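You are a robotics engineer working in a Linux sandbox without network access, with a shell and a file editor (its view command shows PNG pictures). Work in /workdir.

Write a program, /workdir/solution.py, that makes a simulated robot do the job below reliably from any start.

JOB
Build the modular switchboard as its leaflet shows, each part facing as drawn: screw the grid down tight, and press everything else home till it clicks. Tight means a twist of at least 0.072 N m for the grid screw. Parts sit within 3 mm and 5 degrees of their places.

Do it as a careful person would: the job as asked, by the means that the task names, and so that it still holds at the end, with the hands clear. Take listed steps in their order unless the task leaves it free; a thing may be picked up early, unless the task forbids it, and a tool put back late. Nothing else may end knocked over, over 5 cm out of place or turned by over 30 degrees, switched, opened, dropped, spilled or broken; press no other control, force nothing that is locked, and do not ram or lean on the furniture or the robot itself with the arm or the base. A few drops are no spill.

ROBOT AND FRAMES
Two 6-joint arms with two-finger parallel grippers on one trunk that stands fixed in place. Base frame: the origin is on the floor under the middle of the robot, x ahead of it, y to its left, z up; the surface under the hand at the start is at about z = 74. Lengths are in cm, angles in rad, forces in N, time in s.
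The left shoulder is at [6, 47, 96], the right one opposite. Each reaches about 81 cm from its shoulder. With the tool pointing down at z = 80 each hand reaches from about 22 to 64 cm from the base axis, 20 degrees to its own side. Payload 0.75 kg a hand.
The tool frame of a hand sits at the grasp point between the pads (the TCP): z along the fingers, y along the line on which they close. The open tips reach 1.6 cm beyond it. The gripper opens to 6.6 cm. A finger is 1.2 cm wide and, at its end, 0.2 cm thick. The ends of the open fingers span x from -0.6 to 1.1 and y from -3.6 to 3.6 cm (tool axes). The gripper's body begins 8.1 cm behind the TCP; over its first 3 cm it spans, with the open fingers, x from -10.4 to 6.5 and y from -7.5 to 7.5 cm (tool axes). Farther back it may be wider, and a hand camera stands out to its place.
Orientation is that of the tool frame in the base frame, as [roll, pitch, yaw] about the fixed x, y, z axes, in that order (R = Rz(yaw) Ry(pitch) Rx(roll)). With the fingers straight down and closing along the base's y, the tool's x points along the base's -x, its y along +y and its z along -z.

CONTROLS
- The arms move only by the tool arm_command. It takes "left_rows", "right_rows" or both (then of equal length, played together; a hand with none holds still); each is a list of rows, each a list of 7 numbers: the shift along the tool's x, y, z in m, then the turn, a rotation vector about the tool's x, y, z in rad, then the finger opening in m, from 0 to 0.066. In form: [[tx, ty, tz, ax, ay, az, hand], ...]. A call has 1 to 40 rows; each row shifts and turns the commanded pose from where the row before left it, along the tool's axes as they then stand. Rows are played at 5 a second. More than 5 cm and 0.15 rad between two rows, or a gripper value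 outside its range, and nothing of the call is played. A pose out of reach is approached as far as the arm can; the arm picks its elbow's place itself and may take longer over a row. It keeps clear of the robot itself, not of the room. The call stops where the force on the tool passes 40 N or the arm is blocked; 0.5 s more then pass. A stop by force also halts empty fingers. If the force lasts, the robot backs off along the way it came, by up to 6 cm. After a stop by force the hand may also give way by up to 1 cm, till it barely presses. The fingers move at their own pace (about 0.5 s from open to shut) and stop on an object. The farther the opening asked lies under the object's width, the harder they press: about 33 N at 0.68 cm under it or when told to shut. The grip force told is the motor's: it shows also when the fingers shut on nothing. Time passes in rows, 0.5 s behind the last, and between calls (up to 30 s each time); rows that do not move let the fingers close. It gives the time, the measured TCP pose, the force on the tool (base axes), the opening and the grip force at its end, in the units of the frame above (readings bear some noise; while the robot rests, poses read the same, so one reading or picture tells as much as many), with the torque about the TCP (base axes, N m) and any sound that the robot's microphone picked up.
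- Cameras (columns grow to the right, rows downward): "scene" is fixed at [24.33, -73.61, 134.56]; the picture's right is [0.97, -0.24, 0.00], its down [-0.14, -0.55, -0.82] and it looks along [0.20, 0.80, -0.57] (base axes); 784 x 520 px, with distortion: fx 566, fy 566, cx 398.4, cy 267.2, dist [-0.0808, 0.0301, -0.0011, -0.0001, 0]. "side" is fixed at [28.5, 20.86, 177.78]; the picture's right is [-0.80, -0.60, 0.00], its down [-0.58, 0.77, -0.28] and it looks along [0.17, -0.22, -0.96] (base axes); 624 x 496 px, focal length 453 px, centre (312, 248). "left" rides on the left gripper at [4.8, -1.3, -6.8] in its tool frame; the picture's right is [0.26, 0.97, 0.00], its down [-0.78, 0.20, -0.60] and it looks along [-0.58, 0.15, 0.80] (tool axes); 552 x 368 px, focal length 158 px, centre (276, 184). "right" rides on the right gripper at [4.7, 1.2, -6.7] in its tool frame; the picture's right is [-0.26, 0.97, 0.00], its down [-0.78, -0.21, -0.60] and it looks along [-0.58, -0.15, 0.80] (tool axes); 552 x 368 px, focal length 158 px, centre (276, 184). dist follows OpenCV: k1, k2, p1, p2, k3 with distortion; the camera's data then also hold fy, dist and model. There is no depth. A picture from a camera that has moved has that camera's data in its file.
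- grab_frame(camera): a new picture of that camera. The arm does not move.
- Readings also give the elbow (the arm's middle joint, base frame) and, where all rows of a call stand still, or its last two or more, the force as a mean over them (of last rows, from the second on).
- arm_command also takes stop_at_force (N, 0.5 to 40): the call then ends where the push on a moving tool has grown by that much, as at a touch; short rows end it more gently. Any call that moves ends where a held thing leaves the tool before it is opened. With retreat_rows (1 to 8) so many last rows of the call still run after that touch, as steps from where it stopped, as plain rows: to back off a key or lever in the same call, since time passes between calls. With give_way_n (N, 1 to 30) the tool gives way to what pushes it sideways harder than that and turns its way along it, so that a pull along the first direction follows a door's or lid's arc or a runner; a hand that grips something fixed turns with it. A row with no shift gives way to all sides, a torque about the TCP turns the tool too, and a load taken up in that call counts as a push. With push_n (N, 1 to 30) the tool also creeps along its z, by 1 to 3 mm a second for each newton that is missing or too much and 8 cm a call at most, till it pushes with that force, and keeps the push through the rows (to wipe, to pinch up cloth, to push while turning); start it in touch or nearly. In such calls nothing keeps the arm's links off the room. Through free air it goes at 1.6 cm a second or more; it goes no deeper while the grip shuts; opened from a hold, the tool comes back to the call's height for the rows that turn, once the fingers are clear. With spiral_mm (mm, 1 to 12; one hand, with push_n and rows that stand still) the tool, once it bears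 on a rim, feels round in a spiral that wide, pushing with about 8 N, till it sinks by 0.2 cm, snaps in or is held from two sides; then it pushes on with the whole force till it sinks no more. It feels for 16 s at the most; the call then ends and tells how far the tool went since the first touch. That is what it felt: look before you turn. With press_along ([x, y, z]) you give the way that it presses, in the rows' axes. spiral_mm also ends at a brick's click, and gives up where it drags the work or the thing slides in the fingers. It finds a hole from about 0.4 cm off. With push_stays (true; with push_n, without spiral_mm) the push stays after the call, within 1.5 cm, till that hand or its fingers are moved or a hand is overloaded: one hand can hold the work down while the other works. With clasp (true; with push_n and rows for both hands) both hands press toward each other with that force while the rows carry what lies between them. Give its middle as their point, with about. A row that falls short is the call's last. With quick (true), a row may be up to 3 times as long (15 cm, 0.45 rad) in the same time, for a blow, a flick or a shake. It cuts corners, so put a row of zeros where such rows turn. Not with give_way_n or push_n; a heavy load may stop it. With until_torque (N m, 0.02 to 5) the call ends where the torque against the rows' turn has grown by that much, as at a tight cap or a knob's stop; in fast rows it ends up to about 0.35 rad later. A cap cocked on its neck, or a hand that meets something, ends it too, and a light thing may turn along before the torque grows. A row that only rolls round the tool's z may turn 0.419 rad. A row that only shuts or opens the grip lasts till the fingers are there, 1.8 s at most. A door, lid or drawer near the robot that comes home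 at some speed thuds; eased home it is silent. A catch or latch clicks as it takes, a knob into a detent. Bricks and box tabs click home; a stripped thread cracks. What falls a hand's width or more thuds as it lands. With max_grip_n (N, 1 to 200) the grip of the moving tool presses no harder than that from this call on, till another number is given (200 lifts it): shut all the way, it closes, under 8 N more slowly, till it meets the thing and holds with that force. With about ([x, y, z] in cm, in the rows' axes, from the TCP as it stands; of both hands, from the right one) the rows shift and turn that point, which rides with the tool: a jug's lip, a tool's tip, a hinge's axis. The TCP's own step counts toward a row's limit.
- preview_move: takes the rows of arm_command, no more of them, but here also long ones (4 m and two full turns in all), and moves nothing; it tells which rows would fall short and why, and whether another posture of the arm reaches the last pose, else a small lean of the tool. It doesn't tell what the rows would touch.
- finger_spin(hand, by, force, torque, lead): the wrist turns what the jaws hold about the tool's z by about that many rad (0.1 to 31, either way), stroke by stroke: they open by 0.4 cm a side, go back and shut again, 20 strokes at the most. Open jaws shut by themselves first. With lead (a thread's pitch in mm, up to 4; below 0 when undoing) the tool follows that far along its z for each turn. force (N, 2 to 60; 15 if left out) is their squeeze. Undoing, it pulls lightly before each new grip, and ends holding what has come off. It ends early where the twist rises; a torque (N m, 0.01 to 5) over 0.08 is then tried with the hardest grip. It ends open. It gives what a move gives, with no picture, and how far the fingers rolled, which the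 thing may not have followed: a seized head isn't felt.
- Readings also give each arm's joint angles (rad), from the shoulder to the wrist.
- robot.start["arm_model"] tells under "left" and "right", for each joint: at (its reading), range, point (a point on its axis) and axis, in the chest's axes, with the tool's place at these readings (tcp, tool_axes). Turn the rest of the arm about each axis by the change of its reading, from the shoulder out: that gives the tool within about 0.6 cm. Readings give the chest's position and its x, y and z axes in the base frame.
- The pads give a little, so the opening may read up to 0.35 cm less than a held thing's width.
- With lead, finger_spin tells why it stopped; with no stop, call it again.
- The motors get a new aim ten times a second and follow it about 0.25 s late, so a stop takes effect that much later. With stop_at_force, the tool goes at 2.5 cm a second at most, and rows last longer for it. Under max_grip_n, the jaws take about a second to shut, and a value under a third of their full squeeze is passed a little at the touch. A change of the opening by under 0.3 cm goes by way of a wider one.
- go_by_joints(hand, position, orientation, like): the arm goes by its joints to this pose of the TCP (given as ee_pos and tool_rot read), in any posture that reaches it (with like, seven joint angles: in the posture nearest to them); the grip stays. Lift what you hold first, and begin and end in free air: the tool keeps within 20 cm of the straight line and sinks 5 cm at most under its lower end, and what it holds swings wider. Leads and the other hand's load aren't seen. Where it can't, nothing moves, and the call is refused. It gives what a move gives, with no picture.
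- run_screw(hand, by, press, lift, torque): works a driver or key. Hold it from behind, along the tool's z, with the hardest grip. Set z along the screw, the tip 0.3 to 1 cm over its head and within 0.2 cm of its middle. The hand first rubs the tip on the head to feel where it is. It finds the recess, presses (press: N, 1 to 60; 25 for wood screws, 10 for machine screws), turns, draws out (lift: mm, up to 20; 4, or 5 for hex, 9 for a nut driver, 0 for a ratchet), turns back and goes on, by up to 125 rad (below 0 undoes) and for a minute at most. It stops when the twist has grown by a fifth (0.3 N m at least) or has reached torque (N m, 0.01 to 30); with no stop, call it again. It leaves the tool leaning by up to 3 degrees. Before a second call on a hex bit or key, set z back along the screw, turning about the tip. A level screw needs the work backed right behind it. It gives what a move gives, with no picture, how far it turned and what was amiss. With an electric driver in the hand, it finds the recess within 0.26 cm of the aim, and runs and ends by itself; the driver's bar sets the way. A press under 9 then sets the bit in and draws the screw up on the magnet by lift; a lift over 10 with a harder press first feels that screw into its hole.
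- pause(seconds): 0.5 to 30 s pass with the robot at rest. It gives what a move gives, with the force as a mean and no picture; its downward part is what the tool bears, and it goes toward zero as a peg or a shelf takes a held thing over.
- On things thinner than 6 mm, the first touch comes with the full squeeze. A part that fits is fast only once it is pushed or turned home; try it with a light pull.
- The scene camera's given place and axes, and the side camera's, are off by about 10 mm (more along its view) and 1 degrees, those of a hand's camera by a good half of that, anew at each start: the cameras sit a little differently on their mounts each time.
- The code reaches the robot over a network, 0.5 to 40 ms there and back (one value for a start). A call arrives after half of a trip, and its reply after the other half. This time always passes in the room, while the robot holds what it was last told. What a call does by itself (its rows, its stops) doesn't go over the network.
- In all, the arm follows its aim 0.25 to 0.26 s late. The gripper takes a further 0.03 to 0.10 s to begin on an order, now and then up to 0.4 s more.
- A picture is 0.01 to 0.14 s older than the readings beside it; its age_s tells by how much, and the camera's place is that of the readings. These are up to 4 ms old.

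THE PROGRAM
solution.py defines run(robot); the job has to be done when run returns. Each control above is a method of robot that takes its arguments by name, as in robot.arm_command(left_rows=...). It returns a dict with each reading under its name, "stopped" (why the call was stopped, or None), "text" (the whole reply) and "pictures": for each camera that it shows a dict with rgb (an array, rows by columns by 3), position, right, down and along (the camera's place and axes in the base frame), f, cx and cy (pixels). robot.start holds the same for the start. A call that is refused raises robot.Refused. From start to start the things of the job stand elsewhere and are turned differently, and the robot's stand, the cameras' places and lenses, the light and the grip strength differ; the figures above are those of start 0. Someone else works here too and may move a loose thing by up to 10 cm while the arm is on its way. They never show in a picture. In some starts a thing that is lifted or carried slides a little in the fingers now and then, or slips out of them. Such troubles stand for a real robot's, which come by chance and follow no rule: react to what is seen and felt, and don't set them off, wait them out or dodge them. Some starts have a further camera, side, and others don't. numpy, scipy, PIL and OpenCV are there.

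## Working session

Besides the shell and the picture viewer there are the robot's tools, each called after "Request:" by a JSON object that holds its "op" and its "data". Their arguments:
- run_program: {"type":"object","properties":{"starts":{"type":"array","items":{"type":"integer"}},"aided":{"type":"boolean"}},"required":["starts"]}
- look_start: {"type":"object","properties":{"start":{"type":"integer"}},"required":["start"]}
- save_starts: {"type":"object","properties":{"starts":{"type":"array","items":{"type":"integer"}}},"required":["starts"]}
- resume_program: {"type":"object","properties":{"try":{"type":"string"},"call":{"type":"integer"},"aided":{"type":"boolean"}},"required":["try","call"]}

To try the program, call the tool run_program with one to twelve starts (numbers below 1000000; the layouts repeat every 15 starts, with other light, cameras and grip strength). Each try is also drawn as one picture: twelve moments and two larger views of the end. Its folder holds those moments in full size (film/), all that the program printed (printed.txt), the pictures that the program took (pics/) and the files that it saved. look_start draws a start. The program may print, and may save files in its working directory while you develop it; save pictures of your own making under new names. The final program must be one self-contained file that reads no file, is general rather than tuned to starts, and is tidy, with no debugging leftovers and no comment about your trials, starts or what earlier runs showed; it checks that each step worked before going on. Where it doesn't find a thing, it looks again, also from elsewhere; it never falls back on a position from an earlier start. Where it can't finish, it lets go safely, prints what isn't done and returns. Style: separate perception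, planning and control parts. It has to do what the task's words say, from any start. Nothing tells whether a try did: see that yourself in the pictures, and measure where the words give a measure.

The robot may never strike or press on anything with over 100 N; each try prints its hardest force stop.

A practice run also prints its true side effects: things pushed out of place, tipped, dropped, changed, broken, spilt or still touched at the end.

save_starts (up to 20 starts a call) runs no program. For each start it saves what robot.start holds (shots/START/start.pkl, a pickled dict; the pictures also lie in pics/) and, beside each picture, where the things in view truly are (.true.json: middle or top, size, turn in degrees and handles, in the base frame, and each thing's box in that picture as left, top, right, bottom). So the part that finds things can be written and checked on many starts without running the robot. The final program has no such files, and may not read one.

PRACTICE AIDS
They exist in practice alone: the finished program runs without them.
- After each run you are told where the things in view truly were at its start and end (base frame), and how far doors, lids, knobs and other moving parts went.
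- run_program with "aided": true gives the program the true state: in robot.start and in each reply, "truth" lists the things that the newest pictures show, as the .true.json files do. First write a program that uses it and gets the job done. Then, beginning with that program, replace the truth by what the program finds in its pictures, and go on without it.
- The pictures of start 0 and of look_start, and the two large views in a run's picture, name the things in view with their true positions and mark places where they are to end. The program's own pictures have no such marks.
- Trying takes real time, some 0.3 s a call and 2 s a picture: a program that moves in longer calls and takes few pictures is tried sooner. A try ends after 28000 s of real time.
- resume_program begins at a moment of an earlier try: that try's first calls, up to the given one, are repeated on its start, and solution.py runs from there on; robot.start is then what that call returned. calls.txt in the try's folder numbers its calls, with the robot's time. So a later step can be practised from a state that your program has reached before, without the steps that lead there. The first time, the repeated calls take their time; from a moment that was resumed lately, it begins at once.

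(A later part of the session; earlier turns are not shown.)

```bash
cd /workdir && cat src/c_perception.py
```

```text
# ======================================================================================
# Perception
# ======================================================================================


class Picture:
    """One picture of a hand camera, with the arm's state and the camera's pose in the work frame."""

    def __init__(self, shot, joints, opening, mount, camera):
        self.rgb = cv2.GaussianBlur(np.asarray(shot["rgb"], np.float32), (0, 0), 0.7)
        self.focal = shot["f"]
        self.middle = np.array([shot["cx"], shot["cy"]]) - 0.5
        self.size = np.array(self.rgb.shape[1::-1])
        self.joints, self.opening, self.mount, self.camera = joints, opening, mount, camera
        fingers = np.zeros(self.rgb.shape[:2], np.uint8)
        for corners in self.project(apply(self.tool, finger_corners(opening))):
            for piece in np.concatenate([corners[:-1], corners[1:]], 1):
                cv2.fillConvexPoly(fingers, cv2.convexHull(np.round(piece).astype(np.int32)), 1)
        self.fingers = cv2.dilate(fingers, np.ones((9, 9), np.uint8)) > 0

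    @property
    def eye(self):
        return self.camera[:3, 3]

    @property
    def tool(self):
        return self.camera @ inverse(self.mount)

    def project(self, points):
        local = (points - self.eye) @ self.camera[:3, :3]
        return local[..., :2] / np.maximum(local[..., 2:], 0.02) * self.focal + self.middle

    def shows(self, points):
        """Whether the points lie in the picture, and off the fingers or between them."""
        pixels, tool = self.project(points), self.tool
        inside = np.clip(pixels, 4, self.size - 5)
        between = (abs((points - tool[:3, 3]) @ tool[:3, :3]) < [4, self.opening / 2 + 0.25, 3]).all(-1)
        return (inside == pixels).all(-1) & (between | ~self.fingers[inside[..., 1].astype(int), inside[..., 0].astype(int)])

    def colours(self, pixels):
        flat = pixels.reshape(-1, 2).astype(np.float32)
        padded = np.resize(flat, (len(flat) // 1024 + 1, 1024, 2))
        values = cv2.remap(self.rgb, padded, None, cv2.INTER_LINEAR, borderMode=cv2.BORDER_REPLICATE)
        return values.reshape(-1, 3)[:len(flat)].reshape(pixels.shape[:-1] + (3,))

    def tones(self, points):
        """Logarithms of the colours at the points: lightness, red over blue, green over both."""
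        return np.log(self.colours(self.project(points)) + 8) @ np.array([[1 / 3] * 3, [1, 0, -1], [-0.5, 1, -0.5]]).T

    def mat_tone(self):
        points = lattice(np.arange(MAT_X[0] + 0.7, MAT_X[1]), np.arange(MAT_Y[0] + 0.5, MAT_Y[1]), [0])
        points = points[self.shows(points)]
        points = points[~self.blocked(points, [Thing(BOX)], 0.3)]
        tones = self.tones(points[np.argsort(length(points - self.eye))])
        tones = tones[tones[:, 1] < -0.15][:300]
        return np.median(tones, 0) if len(tones) > 10 else np.array([4.4, -0.35, 0.01])

    def blocked(self, points, things, margin=-0.03):
        hidden = np.zeros(len(points), bool)
        rays = unit(points - self.eye)
        for thing in things:
            near = ~hidden & (length(np.cross(rays, thing.pose[:3, 3] - self.eye)) < thing.shape.radius + 0.5)
            if near.any():
                hidden[near] = thing.hides(self.eye, points[near], margin)
        return hidden


@dataclass
class Fit:
    pose: np.ndarray
    information: np.ndarray
    sought: int
    found: int

    @property
    def share(self):
        return self.found / max(self.sought, 1)


def edge_points(picture, thing, others, spacing=6.0):
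    """Points along the edges of the thing that the picture should show, and the edges' normals in it."""
    edges = apply(thing.pose, thing.shape.outline(apply(inverse(thing.pose), picture.eye)))
    along = edges[:, 1] - edges[:, 0]
    sight = edges.mean(1) - picture.eye
    counts = np.minimum(length(np.cross(along, sight)) / length(sight) ** 2 * picture.focal / spacing + 0.85, 60)
    index = np.repeat(np.arange(len(edges)), counts.astype(int))
    fractions = (np.arange(len(index)) - np.searchsorted(index, index) + 0.8) / (counts.astype(int)[index] + 0.6)
    points = edges[index, 0] + fractions[:, None] * along[index]
    pixels = picture.project(points)
    tangents = unit(picture.project(points + 1e-3 * along[index]) - pixels)
    keep = picture.shows(points) & (length(points - picture.eye) < 55)
    keep[keep] = ~picture.blocked(points[keep], [thing, *others])
    return points[keep], tangents[keep, ::-1] * [-1, 1]


def nearest_edges(picture, pixels, normals, reach):
    """Where the colour changes most within reach of the pixels, along the normals, and by how much."""
    steps = np.arange(-reach - 1.5, reach + 1.6, 0.5)
    sideways = np.array([-2, -0.7, 0.7, 2])[:, None, None, None] * (normals[:, ::-1] * [-1, 1])[:, None]
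    profile = picture.colours(pixels[:, None] + steps[:, None] * normals[:, None] + sideways).mean(0)
    change = length(profile[:, 2:] - profile[:, :-2])
    before, at, after, steps = change[:, :-2], change[:, 1:-1], change[:, 2:], steps[2:-2]
    score = ((at >= before) & (at > after)) * np.sqrt(at) * np.exp(-0.5 * (steps / (0.6 * reach)) ** 2)
    best = np.arange(len(pixels)), score.argmax(1)
    bend = np.minimum(before[best] - 2 * at[best] + after[best], -1e-6)
    offsets = steps[best[1]] + np.clip(0.25 * (before[best] - after[best]) / bend, -0.5, 0.5)
    return pixels + offsets[:, None] * normals, at[best] * (score[best] > 0)


def fit_edges(sights, pose, covariance, reaches, others=()):
    """Moves a pose, within its covariance, till the edges of the things that ride on it match the pictures.

    Each sight is a picture with these things, placed relative to the pose; the others may hide them.
    """
    guess, stiffness = pose, np.linalg.inv(covariance)
    for reach in reaches:
        local, planes, depths, strengths = [], [], [], []
        for picture, things in sights:
            placed = [Thing(thing.shape, pose @ thing.pose) for thing in things]
            for thing in placed:
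                points, normals = edge_points(picture, thing, [t for t in (*placed, *others) if t is not thing])
                pixels, strength = nearest_edges(picture, picture.project(points), normals, reach)
                view = inverse(picture.camera)[:3]
                planes.append(np.c_[normals * picture.focal, ((picture.middle - pixels) * normals).sum(1)] @ view)
                depths.append(np.tile(view[2], (len(points), 1)))
                local.append(apply(inverse(pose), points))
                strengths.append(strength)
        local, planes, depths, strengths = map(np.concatenate, (local, planes, depths, strengths))
        for scale in np.maximum(reach * 0.5 ** np.arange(5), 0.2 * reach + 0.2):
            points = apply(pose, local)
            depth = np.maximum((points * depths[:, :3]).sum(1) + depths[:, 3], 0.1)
            misses = ((points * planes[:, :3]).sum(1) + planes[:, 3]) / depth
            slopes = np.c_[planes[:, :3], np.cross(points - pose[:3, 3], planes[:, :3])] / depth[:, None]
            weights = np.minimum(strengths / 8, 1) ** 2 / (1 + (misses / scale) ** 2) ** 2 / max(1, scale) ** 2
            information = slopes.T @ (slopes * weights[:, None])
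            pull = slopes.T @ (weights * misses) + stiffness @ difference(pose, guess)
            pose = nudged(pose, -np.linalg.solve(information + stiffness, pull))
    return Fit(pose, information, len(misses), int(((abs(misses) < 1) & (strengths > 3)).sum()))


class Calibration:
    """Where one arm's tool and camera truly are, learnt from pictures of its fingers and of the bench."""

    OFFSETS, SAG, ORIGIN, MOUNT = slice(0, 6), slice(6, 12), slice(12, 15), slice(15, 21)
    PRIOR = np.array([0.04, 0.02, 0.02, 0.05, 0.05, 0.05] + [0.01] * 6 + [30, 30, 0.5] + [0.7] * 3 + [0.012] * 3)
    SCATTER = spread(0.05, 0.05, 0.05, 0.003, 0.003, 0.003)

    def __init__(self, linkage, given_mount):
        self.linkage, self.given_mount = linkage, given_mount
        self.guess = np.zeros(len(self.PRIOR))
        self.guess[self.ORIGIN] = 45, 0, MAT_HEIGHT
        self.values, self.covariance = self.guess.copy(), spread(*self.PRIOR)
        self.stiffness = np.linalg.inv(self.covariance)
        self.views = []

    @property
    def mount(self):
        return nudged(self.given_mount, self.values[self.MOUNT])

    @property
    def base(self):
        """The robot's base frame in the work frame."""
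        return shift(*-self.values[self.ORIGIN])

    def error(self, q):
        return self.values[self.OFFSETS] + self.values[self.SAG] * self.linkage.weight_levers(q)

    def tool(self, q):
        return self.base @ self.linkage.pose(q + self.error(q))

    def joints(self, tools):
        """What the motors read when the tool is at these poses of the work frame."""
        true = self.linkage.joints(inverse(self.base) @ tools)
        return true - self.error(true - self.error(true))

    def camera(self, q):
        """The camera's pose, and its step for a unit change of each calibration value."""
        tool, motion = self.linkage.motion(q + self.error(q))
        camera = tool @ self.mount
        motion = lever(camera[:3, 3] - tool[:3, 3]) @ motion
        return self.base @ camera, np.hstack([motion, motion * self.linkage.weight_levers(q), -np.eye(6, 3),
                                              np.kron(np.eye(2), tool[:3, :3])])

    def learn_mount(self, mount, information):
        known = np.linalg.inv(np.linalg.inv(information + np.eye(6)) + spread(*[0.015] * 3, *[0.002] * 3))
        block_of = self.MOUNT, self.MOUNT
        self.stiffness[block_of] = np.diag(self.PRIOR[self.MOUNT] ** -2) + known
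        self.values[self.MOUNT] = self.guess[self.MOUNT] = difference(mount, self.given_mount)
        self.covariance = np.linalg.inv(self.stiffness)

    def learn_view(self, q, camera, information):
        self.views.append((q, camera, np.linalg.inv(np.linalg.inv(information + 1e-3 * np.eye(6)) + self.SCATTER)))
        if len(self.views) > 60:
            del self.views[20]
        for _ in range(4 if len(self.views) < 12 else 1):
            stiffness, pull = self.stiffness.copy(), self.stiffness @ (self.guess - self.values)
            for joints, seen, weight in self.views:
                expected, slopes = self.camera(joints)
                miss = difference(seen, expected)
                if len(self.views) > 8:
                    weight = weight / np.sqrt(1 + miss @ weight @ miss / 12)
                stiffness += slopes.T @ weight @ slopes
                pull += slopes.T @ weight @ miss
            self.covariance = np.linalg.inv(stiffness)
            self.values = self.values + self.covariance @ pull

    def doubt(self, q):
        """The covariance of the camera's pose."""
        slopes = self.camera(q)[1]
        return slopes @ self.covariance @ slopes.T + 2 * self.SCATTER


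def locate(pictures, thing, covariance, reaches, others=()):
    """Fits the pose of one thing to the pictures."""
    return fit_edges([(picture, [Thing(thing.shape)]) for picture in pictures], thing.pose, covariance, reaches, others)


def locate_camera(sights, covariance, reaches, others=()):
    """Fits the pose of the camera, the same in all the sights, to things whose places are known."""
    camera = sights[0][0].camera
    riding = [(picture, [Thing(t.shape, inverse(camera) @ t.pose) for t in things]) for picture, things in sights]
    fit = fit_edges(riding, camera, covariance, reaches, others)
    return replace(fit, pose=camera @ inverse(fit.pose) @ camera)


def find_mount(pictures):
    """The camera's pose in the tool frame, from pictures of the dark fingers before a light wall."""
    given = pictures[0].mount
    offsets = lattice(*[np.linspace(-1.8, 1.8, 25)] * 3)
    contrast, sights = 0, []
    for picture in pictures:
        picture.camera = given
        picture.fingers[:] = False
        fingers = Thing(Shape(finger_edges(picture.opening, picture.eye)))
        points, normals = edge_points(picture, fingers, [], 12)
        cores = np.c_[0.3 + 0 * points[:, 0], np.sign(points[:, 1]) * (picture.opening / 2 + 0.55), 0 * points[:, 0]]
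        normals *= np.sign(((picture.project(points) - picture.project(cores)) * normals).sum(1))[:, None]
        pixels = picture.project(points - offsets[:, None])
        for distance in (-5, -2, 2, 5):
            light = np.minimum(picture.colours(pixels + distance * normals).mean(-1), 130)
            contrast = contrast + np.sign(distance) * light.sum(1)
        sights.append((picture, [fingers]))
    for picture in pictures:
        picture.camera = shift(*offsets[np.argmax(contrast)]) @ given
    return locate_camera(sights, spread(*Calibration.PRIOR[Calibration.MOUNT]), (8, 4, 2))


def find_box(picture):
    """The camera's pose in the work frame, from a picture whose camera is roughly placed over the mat."""
    cell = 0.5
    axis = np.arange(-50, 50, cell)
    points = lattice(axis, axis, [BOX_TOP - 1]).reshape(len(axis), len(axis), 3)
    rgb = picture.colours(picture.project(points)) + 10
    wood = np.clip((rgb[..., 0] - rgb[..., 2]) / (rgb[..., 0] + rgb[..., 2]) - 0.1, -0.25, 0.25) * picture.shows(points)
    near = np.arange(-18, 18.1, cell)
    candidates = []
    for yaw in np.arange(-16, 17, 4) * DEG:
        gap = (abs(apply(turn(-yaw * Z), lattice(near, near, [0]))[:, :2]) - [BOX_X, BOX_Y]).max(1)
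        pattern = ((gap < 0.3) * 1.0 - 1.3 * ((gap > 0.3) & (gap < 4))).reshape(len(near), len(near))
        match = cv2.filter2D(wood, -1, pattern, borderType=cv2.BORDER_CONSTANT)
        x, y, _ = points.reshape(-1, 3)[match.argmax()]
        candidates.append((match.max(), turn(-yaw * Z) @ shift(-x, -y) @ picture.camera))
    fits = []
    for _, camera in sorted(candidates, key=lambda candidate: -candidate[0])[:4]:
        about_box = lever(camera[:3, 3] - BOX_TOP * Z)
        covariance = about_box @ spread(2, 2, 2, 0.07, 0.07, 0.07) @ about_box.T
        for scale in (0.95, 1.0, 1.05):
            picture.camera = shift(*camera[:3, 3] * (scale - 1)) @ camera
            picture.camera = locate_camera([(picture, [Thing(BOX)])], covariance, (8, 5, 3)).pose
            fits.append(locate_camera([(picture, [Thing(BOX), Thing(BENCH)])], covariance, (6, 3, 2)))
    return max(fits, key=lambda fit: fit.found)


def colour_miss(pictures, part, others):
    """How badly the colours of the part's patches match the pictures, from 0 to 1."""
    spots = np.array(part.kind.patches)
    points, normals = apply(part.pose, spots[:, :3]), spots[:, 3:6] @ part.pose[:3, :3].T
    upright = 1 - np.maximum(normals[:, 2:], 0)
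    expected, tolerance = spots[:, 6:9] - upright * [0.9, 0, 0], spots[:, 9:] + upright * [0.3, 0.1, 0.02]
    misses, weights = np.zeros(len(spots)), np.zeros(len(spots))
    for picture in pictures:
        sight = picture.eye - points
        weight = picture.shows(points) * np.maximum((unit(sight) * normals).sum(1) - 0.3, 0) * (20 / length(sight)) ** 3
        weight *= ~picture.blocked(points + 0.05 * normals, [part, *others])
        errors = picture.tones(points) - picture.mat_tone - expected
        hand_shadow = np.interp(length(sight).mean(), [9, 18], [0.9, 0.1])
        errors[:, 0] -= np.clip(weight @ errors[:, 0] / (weight.sum() + 1e-9), -hand_shadow, 0.1)
        squares = ((errors / tolerance) ** 2).sum(1)
        misses, weights = misses + weight * squares / (squares + 4), weights + weight
    counts = np.minimum(weights, 0.5 * weights.max()) * (1 - 0.7 * upright[:, 0])
    return float(counts @ (misses / (weights + 1e-9)) / counts.sum()) if counts.any() else 1.0


def rocker_evidence(pictures, part, others):
    """The log odds that a rocker's raised end, whose walls lie in shade, is where its pose has it."""
    evidence = 0.0
    for picture in pictures:
        side = np.sign(apply(inverse(part.pose), picture.eye)[1])
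        xs = np.r_[np.linspace(1.0, 1.75, 6), -np.linspace(1.0, 1.75, 6)]
        wall, top = (apply(part.pose, lattice(xs, [side * y], [z])) for y, z in ((0.9, 3.65), (0.45, 3.77)))
        foot, head, along = picture.project(apply(part.pose, [(1.4, 0, 3.5), (1.4, 0, 3.8), (0, 0, 3.5)]))
        width = abs(np.linalg.det([head - foot, unit(along - foot)]))
        if width > 0.7 and picture.shows(wall).all() and not picture.blocked(wall, others, 0.1).any():
            shade = (picture.tones(top) - picture.tones(wall))[:, 0] @ np.sign(xs) / 6
            evidence += np.clip(50 * (width - 0.4) * shade, -12, 12)
    return evidence


CELL = 0.125
SURE = 0.7  # the mark from which on a part counts as seen


def edge_field(pictures, low, high, height, things):
    """How edges run on a level plane where the pictures agree: complex numbers at twice their normals' angle."""
    rows, columns = np.ceil(np.subtract(high, low) / CELL / 4).astype(int)
    coarse = lattice(low[0] + CELL * (4 * np.arange(rows) + 1.5), low[1] + CELL * (4 * np.arange(columns) + 1.5), [height])
    plane = np.array([[0, CELL, low[0]], [CELL, 0, low[1]], [0, 0, height], [0, 0, 1]])
    size = 4 * columns, 4 * rows
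    total, weights = np.zeros(size[::-1], np.complex64), 0.02
    for picture in pictures:
        distance = length(coarse - picture.eye)
        weight = picture.shows(coarse) * (distance < 36) * (picture.eye[2] - height) / distance * (15 / distance) ** 2
        weight[weight > 0] *= ~picture.blocked(coarse[weight > 0], things)
        if weight.max() > 0:
            lens = np.array([[picture.focal, 0, picture.middle[0]], [0, picture.focal, picture.middle[1]], Z])
            flat = cv2.warpPerspective(picture.rgb, lens @ inverse(picture.camera)[:3] @ plane, size,
                                       flags=cv2.WARP_INVERSE_MAP | cv2.INTER_LINEAR, borderMode=cv2.BORDER_REPLICATE)
            slopes = cv2.Scharr(flat, -1, 0, 1, scale=1 / 32) + 1j * cv2.Scharr(flat, -1, 1, 0, scale=1 / 32)
            squares = np.einsum("ijk,ijk->ij", slopes, slopes)
            weight = cv2.resize(np.maximum(weight, 0).reshape(rows, columns).astype(np.float32), size)
            total += squares * (weight / (abs(squares) + 60))
            weights += weight
    return total / weights


def top_outline(shape, pose):
    """The main edges of a shape as seen from above: their height, and points and directions as complex numbers."""
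    eye = apply(inverse(pose), 6 * shape.radius * Z)
    points, ways = [], []
    for start, end in shape.outline(eye):
        way = pose[:3, :3] @ (end - start)
        count = int(length(way[:2]) / 0.05)
        points += [start + (i + 0.5) / count * (end - start) for i in range(count)]
        ways += [unit(way[:2])] * count
    shown = ~shape.hides(eye, np.array(points))
    points, ways = apply(pose, points)[shown], np.array(ways)[shown]
    height = np.percentile(points[:, 2], 55, method="nearest")
    level = abs(points[:, 2] - height) < 0.3
    return round(height, 2), points[level, :2] @ [1, 1j], ways[level] @ [1, 1j]


def outline_matches(field, points, ways, sector, count):
    """The places (from the field's corner) and the yaws within the sector at which an outline lies best."""
    radius = abs(points).max()
    stride = 4 if radius > 8 else 1
    cell = stride * CELL
    field = field.reshape(len(field) // stride, stride, -1, stride).mean((1, 3))
    half = int(radius / cell) + 3
    yaws = np.linspace(0, sector, int(sector * radius / (2.5 * cell)) + 1, endpoint=False)
    best, best_yaw = np.full(field.shape, -1.0, np.float32), np.zeros(field.shape)
    for yaw in yaws:
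        spots, pattern = points * np.exp(1j * yaw) / cell, np.zeros((2 * half + 1,) * 2, np.complex64)
        np.add.at(pattern, tuple(np.round([spots.real, spots.imag]).astype(int) + half), -ways ** 2 * np.exp(2j * yaw))
        match = sum(cv2.filter2D(np.ascontiguousarray(of(field)), -1, np.ascontiguousarray(of(pattern)),
                                 borderType=cv2.BORDER_CONSTANT) for of in (np.real, np.imag)) / len(points)
        best, best_yaw = np.maximum(best, match), np.where(match > best, yaw, best_yaw)
    peaks = np.argwhere((best == cv2.dilate(best, np.ones((13, 13)))) & (best > 0.2 / stride ** 0.5))
    peaks = peaks[np.argsort(-best[tuple(peaks.T)])[:count]]
    return [(peak * cell + (cell - CELL) / 2, best_yaw[tuple(peak)]) for peak in peaks]


def resting_poses(kind, tipped):
    """The ways in which a part lies on a level plane, with the turn after which each looks the same from above."""
    if not tipped:
        return [(shift(), 2 * np.pi / kind.outlines)]
    poses = []
    for rotation, repeats in ((np.pi * X, kind.outlines), (np.pi / 2 * X, 1), (np.pi / 2 * Y, 1))[:2 + (kind.outlines == 2)]:
        corners = apply(turn(rotation), kind.shape.edges.reshape(-1, 3))
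        middle = (corners.min(0) + corners.max(0)) / 2
        poses.append((shift(-middle[0], -middle[1], -corners[:, 2].min()) @ turn(rotation), 2 * np.pi / repeats))
    return poses


def nearest_pictures(pictures, thing, count):
    points = apply(thing.pose, thing.shape.surface())
    worth = np.array([p.shows(points).mean() / length(p.eye - points.mean(0)) ** 2 for p in pictures])
    return [pictures[i] for i in np.argsort(-worth)[:count] if worth[i] > max(0.25 * worth.max(), 3e-4)]


def examine(pictures, kind, pose, others):
    """Fits a part of this kind near the pose and turns it the right way round. Gives it with a mark of 1 at best."""
    pictures = nearest_pictures(pictures, Thing(kind.shape, pose), 6)
    turns = kind.turns(kind.outlines)[:kind.outlines // kind.symmetry]
    if min(colour_miss(pictures, Part(kind, pose @ t), others) for t in turns) > 0.66:
        return 0.0, None
    tilt = 0.01 if tilt_of(pose) < 0.05 else 0.1
    scale = pictures[0].focal / length(pictures[0].eye - pose[:3, 3])
    reaches = [reach for reach in (9, 6, 4) if reach < scale * (0.3 + 0.04 * kind.shape.radius)] + [3, 2]
    covariance = spread(0.3, 0.3, 0.03 + 2 * tilt, tilt, tilt, 0.1)
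    pose = locate(pictures, Thing(kind.shape, pose), covariance, reaches, others).pose
    unhidden = sum(len(edge_points(picture, Thing(kind.shape, pose), [])[0]) for picture in pictures)
    marked = []
    for t in turns:
        fit = locate(pictures, Thing(kind.shape, pose @ t), covariance / 4, [2], others)
        part = Part(kind, fit.pose)
        part.evidence = rocker_evidence(pictures, part, others) if kind.rocker else 0.0
        marked.append((fit.found / max(fit.sought + 3, 0.75 * unhidden) + 0.25 - colour_miss(pictures, part, others), part))
    return max(marked, key=lambda entry: (entry[1].evidence, entry[0]))


def overlap(part, others):
    core = apply(part.pose, (part.shape.surface() + part.shape.surface().mean(0)) / 2)
    return any(other.distance(core).min() < 0 or part.distance(apply(other.pose, other.shape.centres)).min() < 0
               for other in others)


def can_rest(part, things):
    """Whether something bears the part, and nothing else takes up its room."""
    footprint = apply(part.pose, part.shape.surface())
    footprint[:, 2] = footprint[:, 2].min()
    return min(thing.distance(footprint).min() for thing in things) < 0.3 and not overlap(part, things)


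def find_parts(pictures, kinds, areas, things, tipped=False):
    """Finds parts of these kinds, each at most as often as it is listed, that rest on the areas (low, high, z)."""
    found, fields = [], {}
    for _, group in itertools.groupby(sorted(kinds, key=lambda k: -k.shape.radius), lambda k: k.shape.radius > 2.5):
        wanted, marked, known = list(group), [], [*things, *found]
        for kind, area in itertools.product(dict.fromkeys(wanted), range(len(areas))):
            low, high, z = np.subtract(areas[area][0], 4), np.add(areas[area][1], 4), areas[area][2]
            for rest, sector in resting_poses(kind, tipped):
                height, points, ways = top_outline(kind.shape, rest)
                if (area, height) not in fields:
                    fields[area, height] = edge_field(pictures, low, high, z + height, known)
                count = int(np.clip(np.prod(high - low) / 60, 4, 14))
                for place, yaw in outline_matches(fields[area, height], points, ways, sector, count):
                    pose = shift(*low + place, z) @ turn(yaw * Z) @ rest
                    if (place > 3).all() and (place < high - low - 3).all():
                        marked.append(examine(pictures, kind, pose, known))
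        for mark, part in sorted(marked, key=lambda entry: -entry[0]):
            if mark > 0.4: part.mark = mark  #dbg
            if mark > SURE and part.kind in wanted and can_rest(part, [*things, *found]):
                wanted.remove(part.kind)
                found.append(part)
    return found


def locate_held(picture, shape, holds):
    """Fits the pose, in the tool's frame, of the part between the fingers.

    It is near one of the given holds, unless it has slid or swung. Gives the fit and the hold to expect from now on.
    """
    tool = picture.tool
    axes = np.kron(np.eye(2), tool[:3, :3]) @ lever(holds[0][:3, 3] - PAD)
    swing = min(0.2, 1.0 / shape.radius)

    def fitted(hold, play, reaches):
        covariance = axes @ spread(play, 0.04, play, 0.02, 0.4 * play, 0.02) @ axes.T
        fit = locate([picture], Thing(shape, tool @ hold), covariance, reaches)
        return replace(fit, pose=inverse(tool) @ fit.pose)

    reaches = (6, 4, 3, 2) if shape.radius > 3 else (3, 2)
    still, hold = max(((fitted(hold, 0.08, reaches), hold) for hold in holds), key=lambda pair: pair[0].share)
    best, to_beat = still, still.share + 0.04 + 6 / max(still.sought, 1)
    for x, z, pitch in sorted(lattice([0, -0.5, 0.5], [0, 0.4], np.arange(-2, 3)), key=length):
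        if to_beat > (0.9 if x or z or pitch else 1):
            break
        fit = fitted(shift(*PAD + [x, 0, z]) @ turn(pitch * swing * Y) @ shift(*-PAD) @ hold, 0.2, (7, 4, 3, 2))
        if fit.share > to_beat and fit.found > best.found:
            best, to_beat = fit, fit.share + 0.05
    return best, (hold if best is still and shape.radius < 3 else best.pose)
```

```bash
cd /workdir && cat src/d_planning.py src/e_control.py
```

```text
# ======================================================================================
# Planning
# ======================================================================================

LEANS = lattice(*[np.linspace(-40, 40, 9) * DEG] * 2, [0])
ATTITUDES = np.array([turn(lean) @ turn(roll * Z) @ FINGERS_DOWN for lean in LEANS[length(LEANS) < 43 * DEG]
                      for roll in np.arange(-180, 180, 20) * DEG])
FINGER_GAP, SEAT_GAP = 0.9, 0.25  # how much wider than a part the fingers open: on the bench, and in the box
SKEWS = np.arange(-45, 46, 15) * DEG  # closing fingers turn a part that lies this much askew to them
RELAY_COST, SKEW_COST = 5, 12
STROKE = 5.2  # how far the wrist turns a screw in one go


class Failure(Exception):
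    """A step did not work."""


def strain(arm, tools):
    """How hard it is for the arm to work finely at these tool poses; infinite where it cannot get there."""
    linkage, q = arm.linkage, arm.calibration.joints(tools)
    spare = (np.minimum(q - linkage.low, linkage.high - q) / [0.1, 0.04, 0.1, 0.1, 0.06, 0.15]).min(-1)
    bend = np.minimum(q[..., 2], (q + arm.calibration.error(q))[..., 2]) - linkage.crank
    stretch = 1 / np.sin(np.maximum(bend, 0.1) / 2)
    cost = 0.5 * np.maximum(stretch - 2, 0) ** 2 + np.maximum(2 - spare, 0) ** 2
    return np.where((spare > 1) & (bend > 0.3) & (q[..., 4] > 0.3) & (abs(q[..., 3]) < 1.6), cost, np.inf)


def clearance(body, tools, things):
    """For each tool pose, the least room between the body (points with their margins) and the things."""
    points, margins = body
    placed = points @ np.swapaxes(tools[..., :3, :3], -1, -2) + tools[..., None, :3, 3]
    room = np.full(placed.shape[:-1], 5.0)
    for thing in things:
        local = apply(inverse(thing.pose), placed)
        near = ((local > thing.shape.low - 4) & (local < thing.shape.high + 4)).all(-1)
        room[near] = np.minimum(room[near], thing.shape.distance(local[near]))
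    return (room - margins).min(-1)


def within_reach(arm, tool, pivot=np.zeros(3)):
    """The tool pose, leant towards the shoulder about a point of its frame as far as it takes for the arm to reach it."""
    shoulder = apply(arm.calibration.base, arm.linkage.shoulder)
    for _ in range(45):
        if length(tool[:3, 3] - tool[:3, 2] * arm.linkage.hand - shoulder) < arm.linkage.span - 1.2:
            break
        lean = DEG * unit(np.cross(shoulder - tool[:3, 3], tool[:3, 2]))
        tool = nudged(tool @ shift(*pivot), np.r_[0, 0, 0, lean]) @ shift(*-pivot)
    return tool


def sweep(arm, start, goal, pace=1.0):
    """Tool poses, a row apart, along a straight line; the last joint turns evenly, within its range."""
    rolls = arm.calibration.joints(np.array([start, goal]))[:, 5]
    swing = unit(np.cross(start[:3, 2], goal[:3, 2])) * np.arccos(np.clip(start[:3, 2] @ goal[:3, 2], -1, 1))
    way = goal[:3, 3] - start[:3, 3]
    count = int(max(length(way) / 3.5, (np.ptp(rolls) + length(swing) + length(way[:2]) / 50) / 0.13) / pace) + 1
    poses = []
    for fraction in np.arange(1, count) / count:
        pose = within_reach(arm, nudged(start, fraction * np.r_[way, swing]))
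        roll = rolls[0] + fraction * (rolls[1] - rolls[0]) - arm.calibration.joints(pose)[5]
        poses.append(pose @ turn(arm.linkage.sense * roll * Z))
    return poses + [goal]


def route(arm, goal, things):
    """The lowest free way to the goal: straight up, across, and straight down."""
    start, body = arm.tool, arm.body()
    tips = [pose[2, 3] for pose in (start, goal)]
    best, best_room = None, 0.3
    for retreat, rise in itertools.product((0, 5, 10), (0, 1.5, 3, 4.5, 6, 8, 10, 13, 16)):
        ends = [within_reach(arm, shift(z=max(min(tips) + rise - pose[2, 3], 0)) @ pose) for pose in (start, goal)]
        stops = [ends[0], *(within_reach(arm, shift(-retreat) @ end) for end in ends if retreat), ends[1]]
        across = [pose for a, b in itertools.pairwise(stops) for pose in sweep(arm, a, b)]
        if np.isinf(strain(arm, np.array(across))).any():
            continue
        room = clearance(body, np.array([ends[0], *across]), things).min()
        if room > best_room + 0.1:
            best, best_room = sweep(arm, start, ends[0], 0.6) + across + sweep(arm, ends[1], goal, 0.5), room
        if room > 1.8:
            break
    if best is None:
        raise Failure("there is no free way for the arm")
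    return best


def viewpoints(arm, target, distance, things):
    """Free tool poses from which the hand camera has the target in the open part of its picture."""
    eye = arm.calibration.mount[:3, 3]
    tools = ATTITUDES.copy()
    tools[:, :3, 3] = target - tools[:, :3, :3] @ (eye + distance * unit(Z - 0.2 * unit(eye * [1, 1, 0])))
    tools = tools[strain(arm, tools) < 2]
    return tools[clearance(arm.body(), tools, things) > 2]


def grasps(kind):
    """Tool poses in the part's frame that hold it, and the part's width between the pads."""
    tools, widths = [], []
    for (point, heading, width), half, pitch in itertools.product(kind.grips, (0, np.pi), range(-180, 180, 6)):
        tools.append(shift(*point) @ turn((heading + half + np.pi / 2) * Z) @ turn(pitch * DEG * Y)
                     @ FINGERS_DOWN @ shift(*-PAD))
        widths.append(width)
    return np.array(tools), np.array(widths)


def posture_cost(arm, tools):
    tilt = np.arccos(np.clip(-tools[..., 2, 2], -1, 1))
    camera_high = np.maximum(tools[..., 2, 0], 0)
    cost = strain(arm, tools) + (tilt / (30 * DEG)) ** 2 + (tools[..., 2, 1] / 0.15) ** 2 + 2 * camera_high
    return np.where((tilt < 56 * DEG) & (abs(tools[..., 2, 1]) < 0.4), cost, np.inf)


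def crowding_cost(arm, tools, opening, things):
    """The cost of the hand's nearness to things while it comes straight down to the tool poses."""
    body = hand_points(min(opening, WIDEST), arm.calibration.mount)
    room = np.min([clearance(body, shift(z=rise) @ tools, things) for rise in (0, 1, 2.5, 4.5)], 0)
    return np.where(room > -0.1, (np.maximum(0.5 - room, 0) / 0.3) ** 2, np.inf)


def grasp_costs(arm, tools, openings, things):
    """What it costs to have the hand at each of the tool poses, with the fingers that far open."""
    costs = posture_cost(arm, tools)
    for opening in set(openings):
        chosen = (costs < 30) & (openings == opening)
        costs[chosen] += crowding_cost(arm, tools[chosen], opening, things)
    return np.where((costs < 30) & (openings < WIDEST), costs, np.inf)


def askew(tools, widths, skew):
    """The grasps turned about the upright through their pads, and the openings that they then need."""
    pads = tools[:, :3, :3] @ PAD + tools[:, :3, 3]
    turned = turn(skew * Z) @ tools
    turned[:, :3, 3] += pads - apply(turn(skew * Z), pads)
    return turned, (widths + 2.3 * abs(np.sin(skew))) / np.cos(skew) + FINGER_GAP


@dataclass
class Carry:
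    """One way to take a part and to put it somewhere else."""
    cost: float = np.inf
    arm: object = None
    take: np.ndarray = None  # the tool in the part's frame as the fingers close
    opening: float = 0.0
    held: np.ndarray = None  # the part in the tool's frame once they have closed
    width: float = 0.0
    goal: np.ndarray = None
    final: bool = True  # whether the goal is the part's seat, and not a place to change the grasp
    then: object = None  # the carry that is to follow

    def ends(self, pose):
        """The tool's poses wherever it takes or leaves a part that starts from this pose."""
        return [pose @ self.take, self.goal @ inverse(self.held), *(self.then.ends(self.goal) if self.then else ())]


def cheapest(carries):
    return min(carries, key=lambda carry: carry.cost, default=Carry())


def plan_direct(arms, kind, pose, goals, things, gap=FINGER_GAP, skews=(0,)):
    """The best way to move a part to one of the goals in a single grasp, which opens by the gap there."""
    tools, widths = grasps(kind)
    carries = []
    for arm, skew in itertools.product(arms, skews):
        takes, openings = askew(pose @ tools, widths, skew)
        costs = grasp_costs(arm, takes, openings, things) + SKEW_COST * abs(skew)
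        usable = np.flatnonzero(np.isfinite(costs))
        for goal in goals if len(usable) else ():
            total = costs[usable] + 1.5 * grasp_costs(arm, goal @ tools[usable], widths[usable] + gap, things)
            i = usable[total.argmin()]
            carries.append(Carry(total.min(), arm, inverse(pose) @ takes[i], openings[i], inverse(tools[i]), widths[i], goal))
    return cheapest(carries)


def free_places(kind, rests, things):
    """Poses on the mat, in these ways of resting, where the part has room all round."""
    spots = [shift(*spot) for spot in lattice(np.arange(-10.6, 18, 1.5), np.arange(-38, 38, 1.5), [0])]
    yaws = kind.turns(1 if kind.symmetry == ROUND and len(rests) == 1 else 12)
    places = (np.array(spots)[:, None] @ np.array([yaw @ rest for yaw in yaws for rest in rests])).reshape(-1, 4, 4)
    points = kind.shape.surface()
    corners = points @ np.swapaxes(places[:, :3, :3], 1, 2) + places[:, None, :3, 3]
    places = places[((corners[..., 0] > MAT_X[0]) & (abs(corners[..., 1]) < MAT_Y[1])).all(1)]
    others = [thing for thing in things if thing.shape is not BENCH]
    for rise in (0, 1.5):
        places = places[clearance((points, 0), shift(z=rise) @ places, others) > 1.0]
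    return places


def plan_relay(arms, part, places, things, goals=(), skews=(0,)):
    """A carry to one of the places; where goals are given, to one from which a second carry leads to them."""
    tools, widths = grasps(part.kind)

    def ease(ends):
        costs = np.full(len(places), np.inf)
        for arm in arms:
            there = np.min([grasp_costs(arm, *end, things) for end in ends], 0)
            usable = np.argsort(there)[:min(np.isfinite(there).sum(), 80)]
            here = posture_cost(arm, places[:, None] @ tools[usable])
            costs = np.minimum(costs, (there[usable] + here).min(1, initial=np.inf))
        return costs

    rough = ease([askew(part.pose @ tools, widths, skew) for skew in skews])
    if goals:
        rough += ease([(goal @ tools, widths + SEAT_GAP) for goal in goals])
    best, tried = Carry(), 0
    while rough.min(initial=np.inf) < best.cost - 1 and tried < (10 if best.arm else 60):
        place, tried = places[rough.argmin()], tried + 1
        rough += 1.5 * (length(places[:, :3, 3] - place[:3, 3]) < 2) * (places[:, :3, 0] @ place[:3, 0] > 0.8)
        first = plan_direct(arms, part.kind, part.pose, [place], things, skews=skews)
        if goals:
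            first.then = plan_direct(arms, part.kind, place, goals, things, SEAT_GAP)
            first.cost += first.then.cost
        best = cheapest([best, first])
    return replace(best, cost=best.cost + RELAY_COST, final=False)


def plan_towards(arms, parts, seat_pose, things):
    """Of these like parts the one that is the easiest to bring to the seat, and its next carry."""
    kind = parts[0].kind
    goals = [seat_pose @ t for t in kind.turns(kind.symmetry)]

    def direct(part, around):
        return plan_direct(arms, kind, part.pose, goals, around, SEAT_GAP)

    def relay(part, around):
        return plan_relay(arms, part, free_places(kind, [shift()], around), around, goals)

    def fetch(part, around):
        """Brings nearer what no hand can take squarely, and lays on its side what lies upside down."""
        sides = [rest @ t for rest, _ in resting_poses(kind, True)[1:] for t in kind.turns(2)]
        if tilt_of(part.pose) > 2:
            return plan_relay(arms, part, free_places(kind, sides, around), around)
        if tilt_of(part.pose) > 1 or np.isinf(plan_direct(arms, kind, part.pose, [part.pose], around).cost):
            return plan_relay(arms, part, free_places(kind, [shift()], around), around, skews=SKEWS)
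        return Carry()

    best = parts[0], Carry()
    for (good_enough, way), part in itertools.product(((0, direct), (RELAY_COST + 4, relay), (99, fetch)), parts):
        if best[1].cost > good_enough:
            carry = way(part, [thing for thing in things if thing is not part])
            best = min(best, (part, carry), key=lambda plan: plan[1].cost)
    return best


def plan_carry(arms, parts, seat_pose, things, loose):
    """The next part to take, and its carry: one of these like parts, or a loose one that is in the hand's way."""
    part, carry = plan_towards(arms, parts, seat_pose, things)
    if np.isfinite(carry.cost):
        return part, carry
    movable = [other for other in loose if other not in parts and not other.kind.plate]
    part, carry = plan_towards(arms, parts, seat_pose, [thing for thing in things if thing not in movable])
    if np.isfinite(carry.cost):
        ends = np.array(carry.ends(part.pose))
        hand = hand_points(carry.opening, carry.arm.calibration.mount)
        kept_free = [Thing(Shape(solids=block(9, 5, -12, 2, -2)), end) for end in ends]
        rooms = {other: min(clearance(hand, ends, [other]).min(), clearance((part.shape.surface(), 0.5), carry.goal, [other]))
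                 for other in movable}
        for other in sorted((other for other in movable if rooms[other] < 0.5), key=rooms.get):
            around = [thing for thing in things if thing is not other]
            aside = plan_relay(arms, other, free_places(other.kind, [shift()], around + kept_free), around)
            if np.isfinite(aside.cost):
                return other, aside
    raise Failure(f"no hand can take the {part.kind.name} where it lies")


def plan_set_down(arm, things):
    """A free place near the hand where it can stand or lay down what it holds."""
    kind = arm.load.kind
    lying = [rest @ t for rest, _ in resting_poses(kind, True) for t in kind.turns(kind.outlines)]
    for rests in ([shift()], lying):
        places = free_places(kind, rests, things)
        tools = places @ inverse(arm.load.pose)
        costs = posture_cost(arm, tools) + 0.05 * length(tools[:, :3, 3] - arm.tool[:3, 3])
        near = np.argsort(costs)[:200]
        costs = costs[near] + crowding_cost(arm, tools[near], arm.width + FINGER_GAP, things)
        if np.isfinite(costs).any():
            return places[near[costs.argmin()]]
    raise Failure(f"there is no place to put the {kind.name} down")


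def plan_press(arms, part, point, things):
    """The arm, the opening and the tool's pose with which the fingertips touch the part on both sides of the point."""
    tools, widths = grasps(part.kind)
    tools, openings = part.pose @ tools, 0.5 * widths
    lowest = FINGERTIP - np.clip(5 * tools[:, 2, :1], -0.48, 0.48) * X
    tools[:, :3, 3] = point - (tools[:, :3, :3] @ lowest[..., None])[..., 0]
    costs = np.array([grasp_costs(arm, shift(z=0.2) @ tools, openings, things) for arm in arms])
    if np.isinf(costs.min()):
        raise Failure(f"no hand can press on the {part.kind.name}")
    arm, best = np.unravel_index(costs.argmin(), costs.shape)
    return arms[arm], openings[best], tools[best]


def plan_turning(arms, point):
    """The arm that can best spin its upright tool over the point, and the tool's pose at the start of a stroke."""
    options = []
    for arm in arms:
        tool = within_reach(arm, shift(*point) @ FINGERS_DOWN @ shift(z=-FINGERTIP[2]))
        tool = shift(*point - apply(tool, FINGERTIP * Z)) @ tool
        tool = tool @ turn(-arm.linkage.sense * arm.calibration.joints(tool)[5] * Z)
        options.append((strain(arm, tool), arm, tool @ turn(-STROKE / 2 * Z)))
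    cost, arm, tool = min(options, key=lambda option: option[0])
    if np.isinf(cost):
        raise Failure("no hand can stand upright over the screw")
    return arm, tool
# ======================================================================================
# Control
# ======================================================================================


def camera_pose(shot):
    pose = shift(*shot["position"])
    pose[:3, :3] = Rotation.from_matrix(np.array([shot["right"], shot["down"], shot["along"]]).T).as_matrix()
    return pose


class Arm:
    """Moves one arm in the work frame, and makes up for the sag and the friction of its soft joints."""

    SAG = np.array([0, -11.2, -7.6, -7, -2.4, 0]) / 1000
    FRICTION = np.array([2, 4.5, 4, 3.3, 3.4, 3.2]) / 1000
    LOAD_FRICTION = np.array([0, 5.7, 4, 0, 2, 0]) / 1000

    def __init__(self, robot, side, sounds):
        self.robot, self.side, self.sounds = robot, side, sounds
        self.linkage = Linkage(robot.start, side)
        self.read(robot.start)
        mount = inverse(self.linkage.pose(self.q)) @ camera_pose(robot.start["pictures"][side])
        self.calibration = Calibration(self.linkage, mount)
        self.aim = self.q  # what the motors were last told; None where the robot has changed that by itself
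        self.trim = np.zeros(6)
        self.opening = WIDEST
        self.load = None  # what the hand holds, placed in the tool's frame
        self.holds = []  # the poses in which to expect it there

    def read(self, reply):
        pose = shift(*reply[self.side + "_ee_pos"])
        pose[:3, :3] = Rotation.from_euler("xyz", reply[self.side + "_tool_rot"]).as_matrix()
        self.q = self.linkage.joints(pose)
        self.width = reply[self.side + "_width"]
        self.twist = -pose[:3, 2] @ reply[self.side + "_ft_torque"]
        self.stopped = reply.get("stopped")
        self.sounds += (reply.get("heard") or "").replace(",", " ").split()
        self.reply, self.force = reply, np.array(reply[self.side + "_contact_force"])  #dbg
        if reply.get("heard") or self.stopped or 'out of reach' in reply['text']: report(self, '  !')  #dbg

    @property
    def tool(self):
        return self.calibration.tool(self.q)

    @property
    def rest(self):
        """A pose on the arm's own side, out of the other arm's way."""
        return self.calibration.base @ shift(*self.linkage.shoulder + [29, 0, 10]) @ FINGERS_DOWN

    def body(self):
        """Points on the hand and on what it holds, with their margins."""
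        points, margins = hand_points(max(self.width, self.opening), self.calibration.mount)
        if self.load:
            held = apply(self.load.pose, self.load.shape.surface())
            points, margins = np.r_[points, held], np.r_[margins, np.zeros(len(held))]
        return points, margins

    def aims(self, tools):
        """The aims that draw the joints through the tool poses; the first one only takes up the slack."""
        at, aims = self.q, []
        for q in self.calibration.joints(np.array(tools)):
            levers = self.linkage.weight_levers(q)
            pull = np.clip((q - at) / 0.001, -1, 1)
            lead = self.trim + self.SAG * levers + pull * (self.FRICTION + self.LOAD_FRICTION * abs(levers))
            aims += [q + lead] if aims else [at + lead, q + lead]
            at = np.where(abs(pull) < 1, at, q)
        return aims

    def play(self, steps, **options):
        """Sends rows for these steps in the tool's axes."""
        rows = [[*np.round(np.divide(step, [100, 100, 100, 1, 1, 1]), 7).tolist(), self.opening / 100] for step in steps]
        for first in range(0, len(rows), 40):
            self.read(self.robot.arm_command(**{self.side + "_rows": rows[first:first + 40]}, **options))
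            if self.stopped or "push_n" in options:
                self.aim = None
                return

    def follow(self, tools):
        """Runs through the tool poses, one in each row."""
        if self.aim is None:
            self.settle(self.tool, learn=False)
        aims, steps = self.aims(tools), []
        for before, after in itertools.pairwise(map(self.linkage.pose, [self.aim, *aims])):
            step = difference(inverse(before) @ after, shift())
            count = int(max(length(step[:3]) / 4.9, length(step[3:]) / 0.149)) + 1
            steps += [np.r_[apply(turn(-step[3:] * i / count), step[:3]), step[3:]] / count for i in range(count)]
        self.aim = aims[-1]
        self.play(steps)
        if self.stopped:
            raise Failure("the arm was stopped on its way")

    def settle(self, goal, learn=True):
        """Goes the last millimetres to a pose, by an aim that does not build on earlier ones."""
        aim = self.aims([goal])[-1]
        pose = self.linkage.pose(aim)
        try:
            self.read(self.robot.go_by_joints(hand=self.side, position=pose[:3, 3].tolist(),
                                              orientation=Rotation.from_matrix(pose[:3, :3]).as_euler("xyz").tolist(),
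                                              like=np.insert(aim, 2, 0).tolist()))
            self.aim = self.q if self.stopped else aim
        except self.robot.Refused:
            self.aim = self.q if self.aim is None else self.aim
            self.follow([goal])
        if learn and length(goal[:3, 3] - self.tool[:3, 3]) < 0.4:
            self.trim = np.clip(self.trim + 0.15 * (self.calibration.joints(goal) - self.q), -0.008, 0.008)

    def go(self, goal, pace=1.0):
        self.follow(sweep(self, self.tool, goal, pace))

    def travel(self, goal, things):
        self.follow(route(self, goal, things))
        self.settle(goal)

    def grip(self, opening, rows=3, **options):
        self.opening = float(np.clip(opening, 0, WIDEST))
        self.play(np.zeros((rows, 6)), **options)

    def push(self, force, rows, **options):
        """Presses straight down."""
        self.play(np.zeros((rows, 6)), push_n=force, press_along=(-self.tool[2, :3]).tolist(), **options)

    def roll(self, angle, rate=0.4, **options):
        """Turns the last joint alone."""
        if self.aim is None:
            self.settle(self.tool, learn=False)
        count = int(abs(angle) / rate) + 1
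        self.aim = self.aim + self.linkage.sense * angle * np.eye(6)[5]
        self.play([np.eye(6)[5] * angle / count] * count, **options)

    def picture(self):
        shot = self.robot.grab_frame(camera=self.side)["pictures"][self.side]
        return Picture(shot, self.q, self.width, self.calibration.mount, self.calibration.camera(self.q)[0])
```

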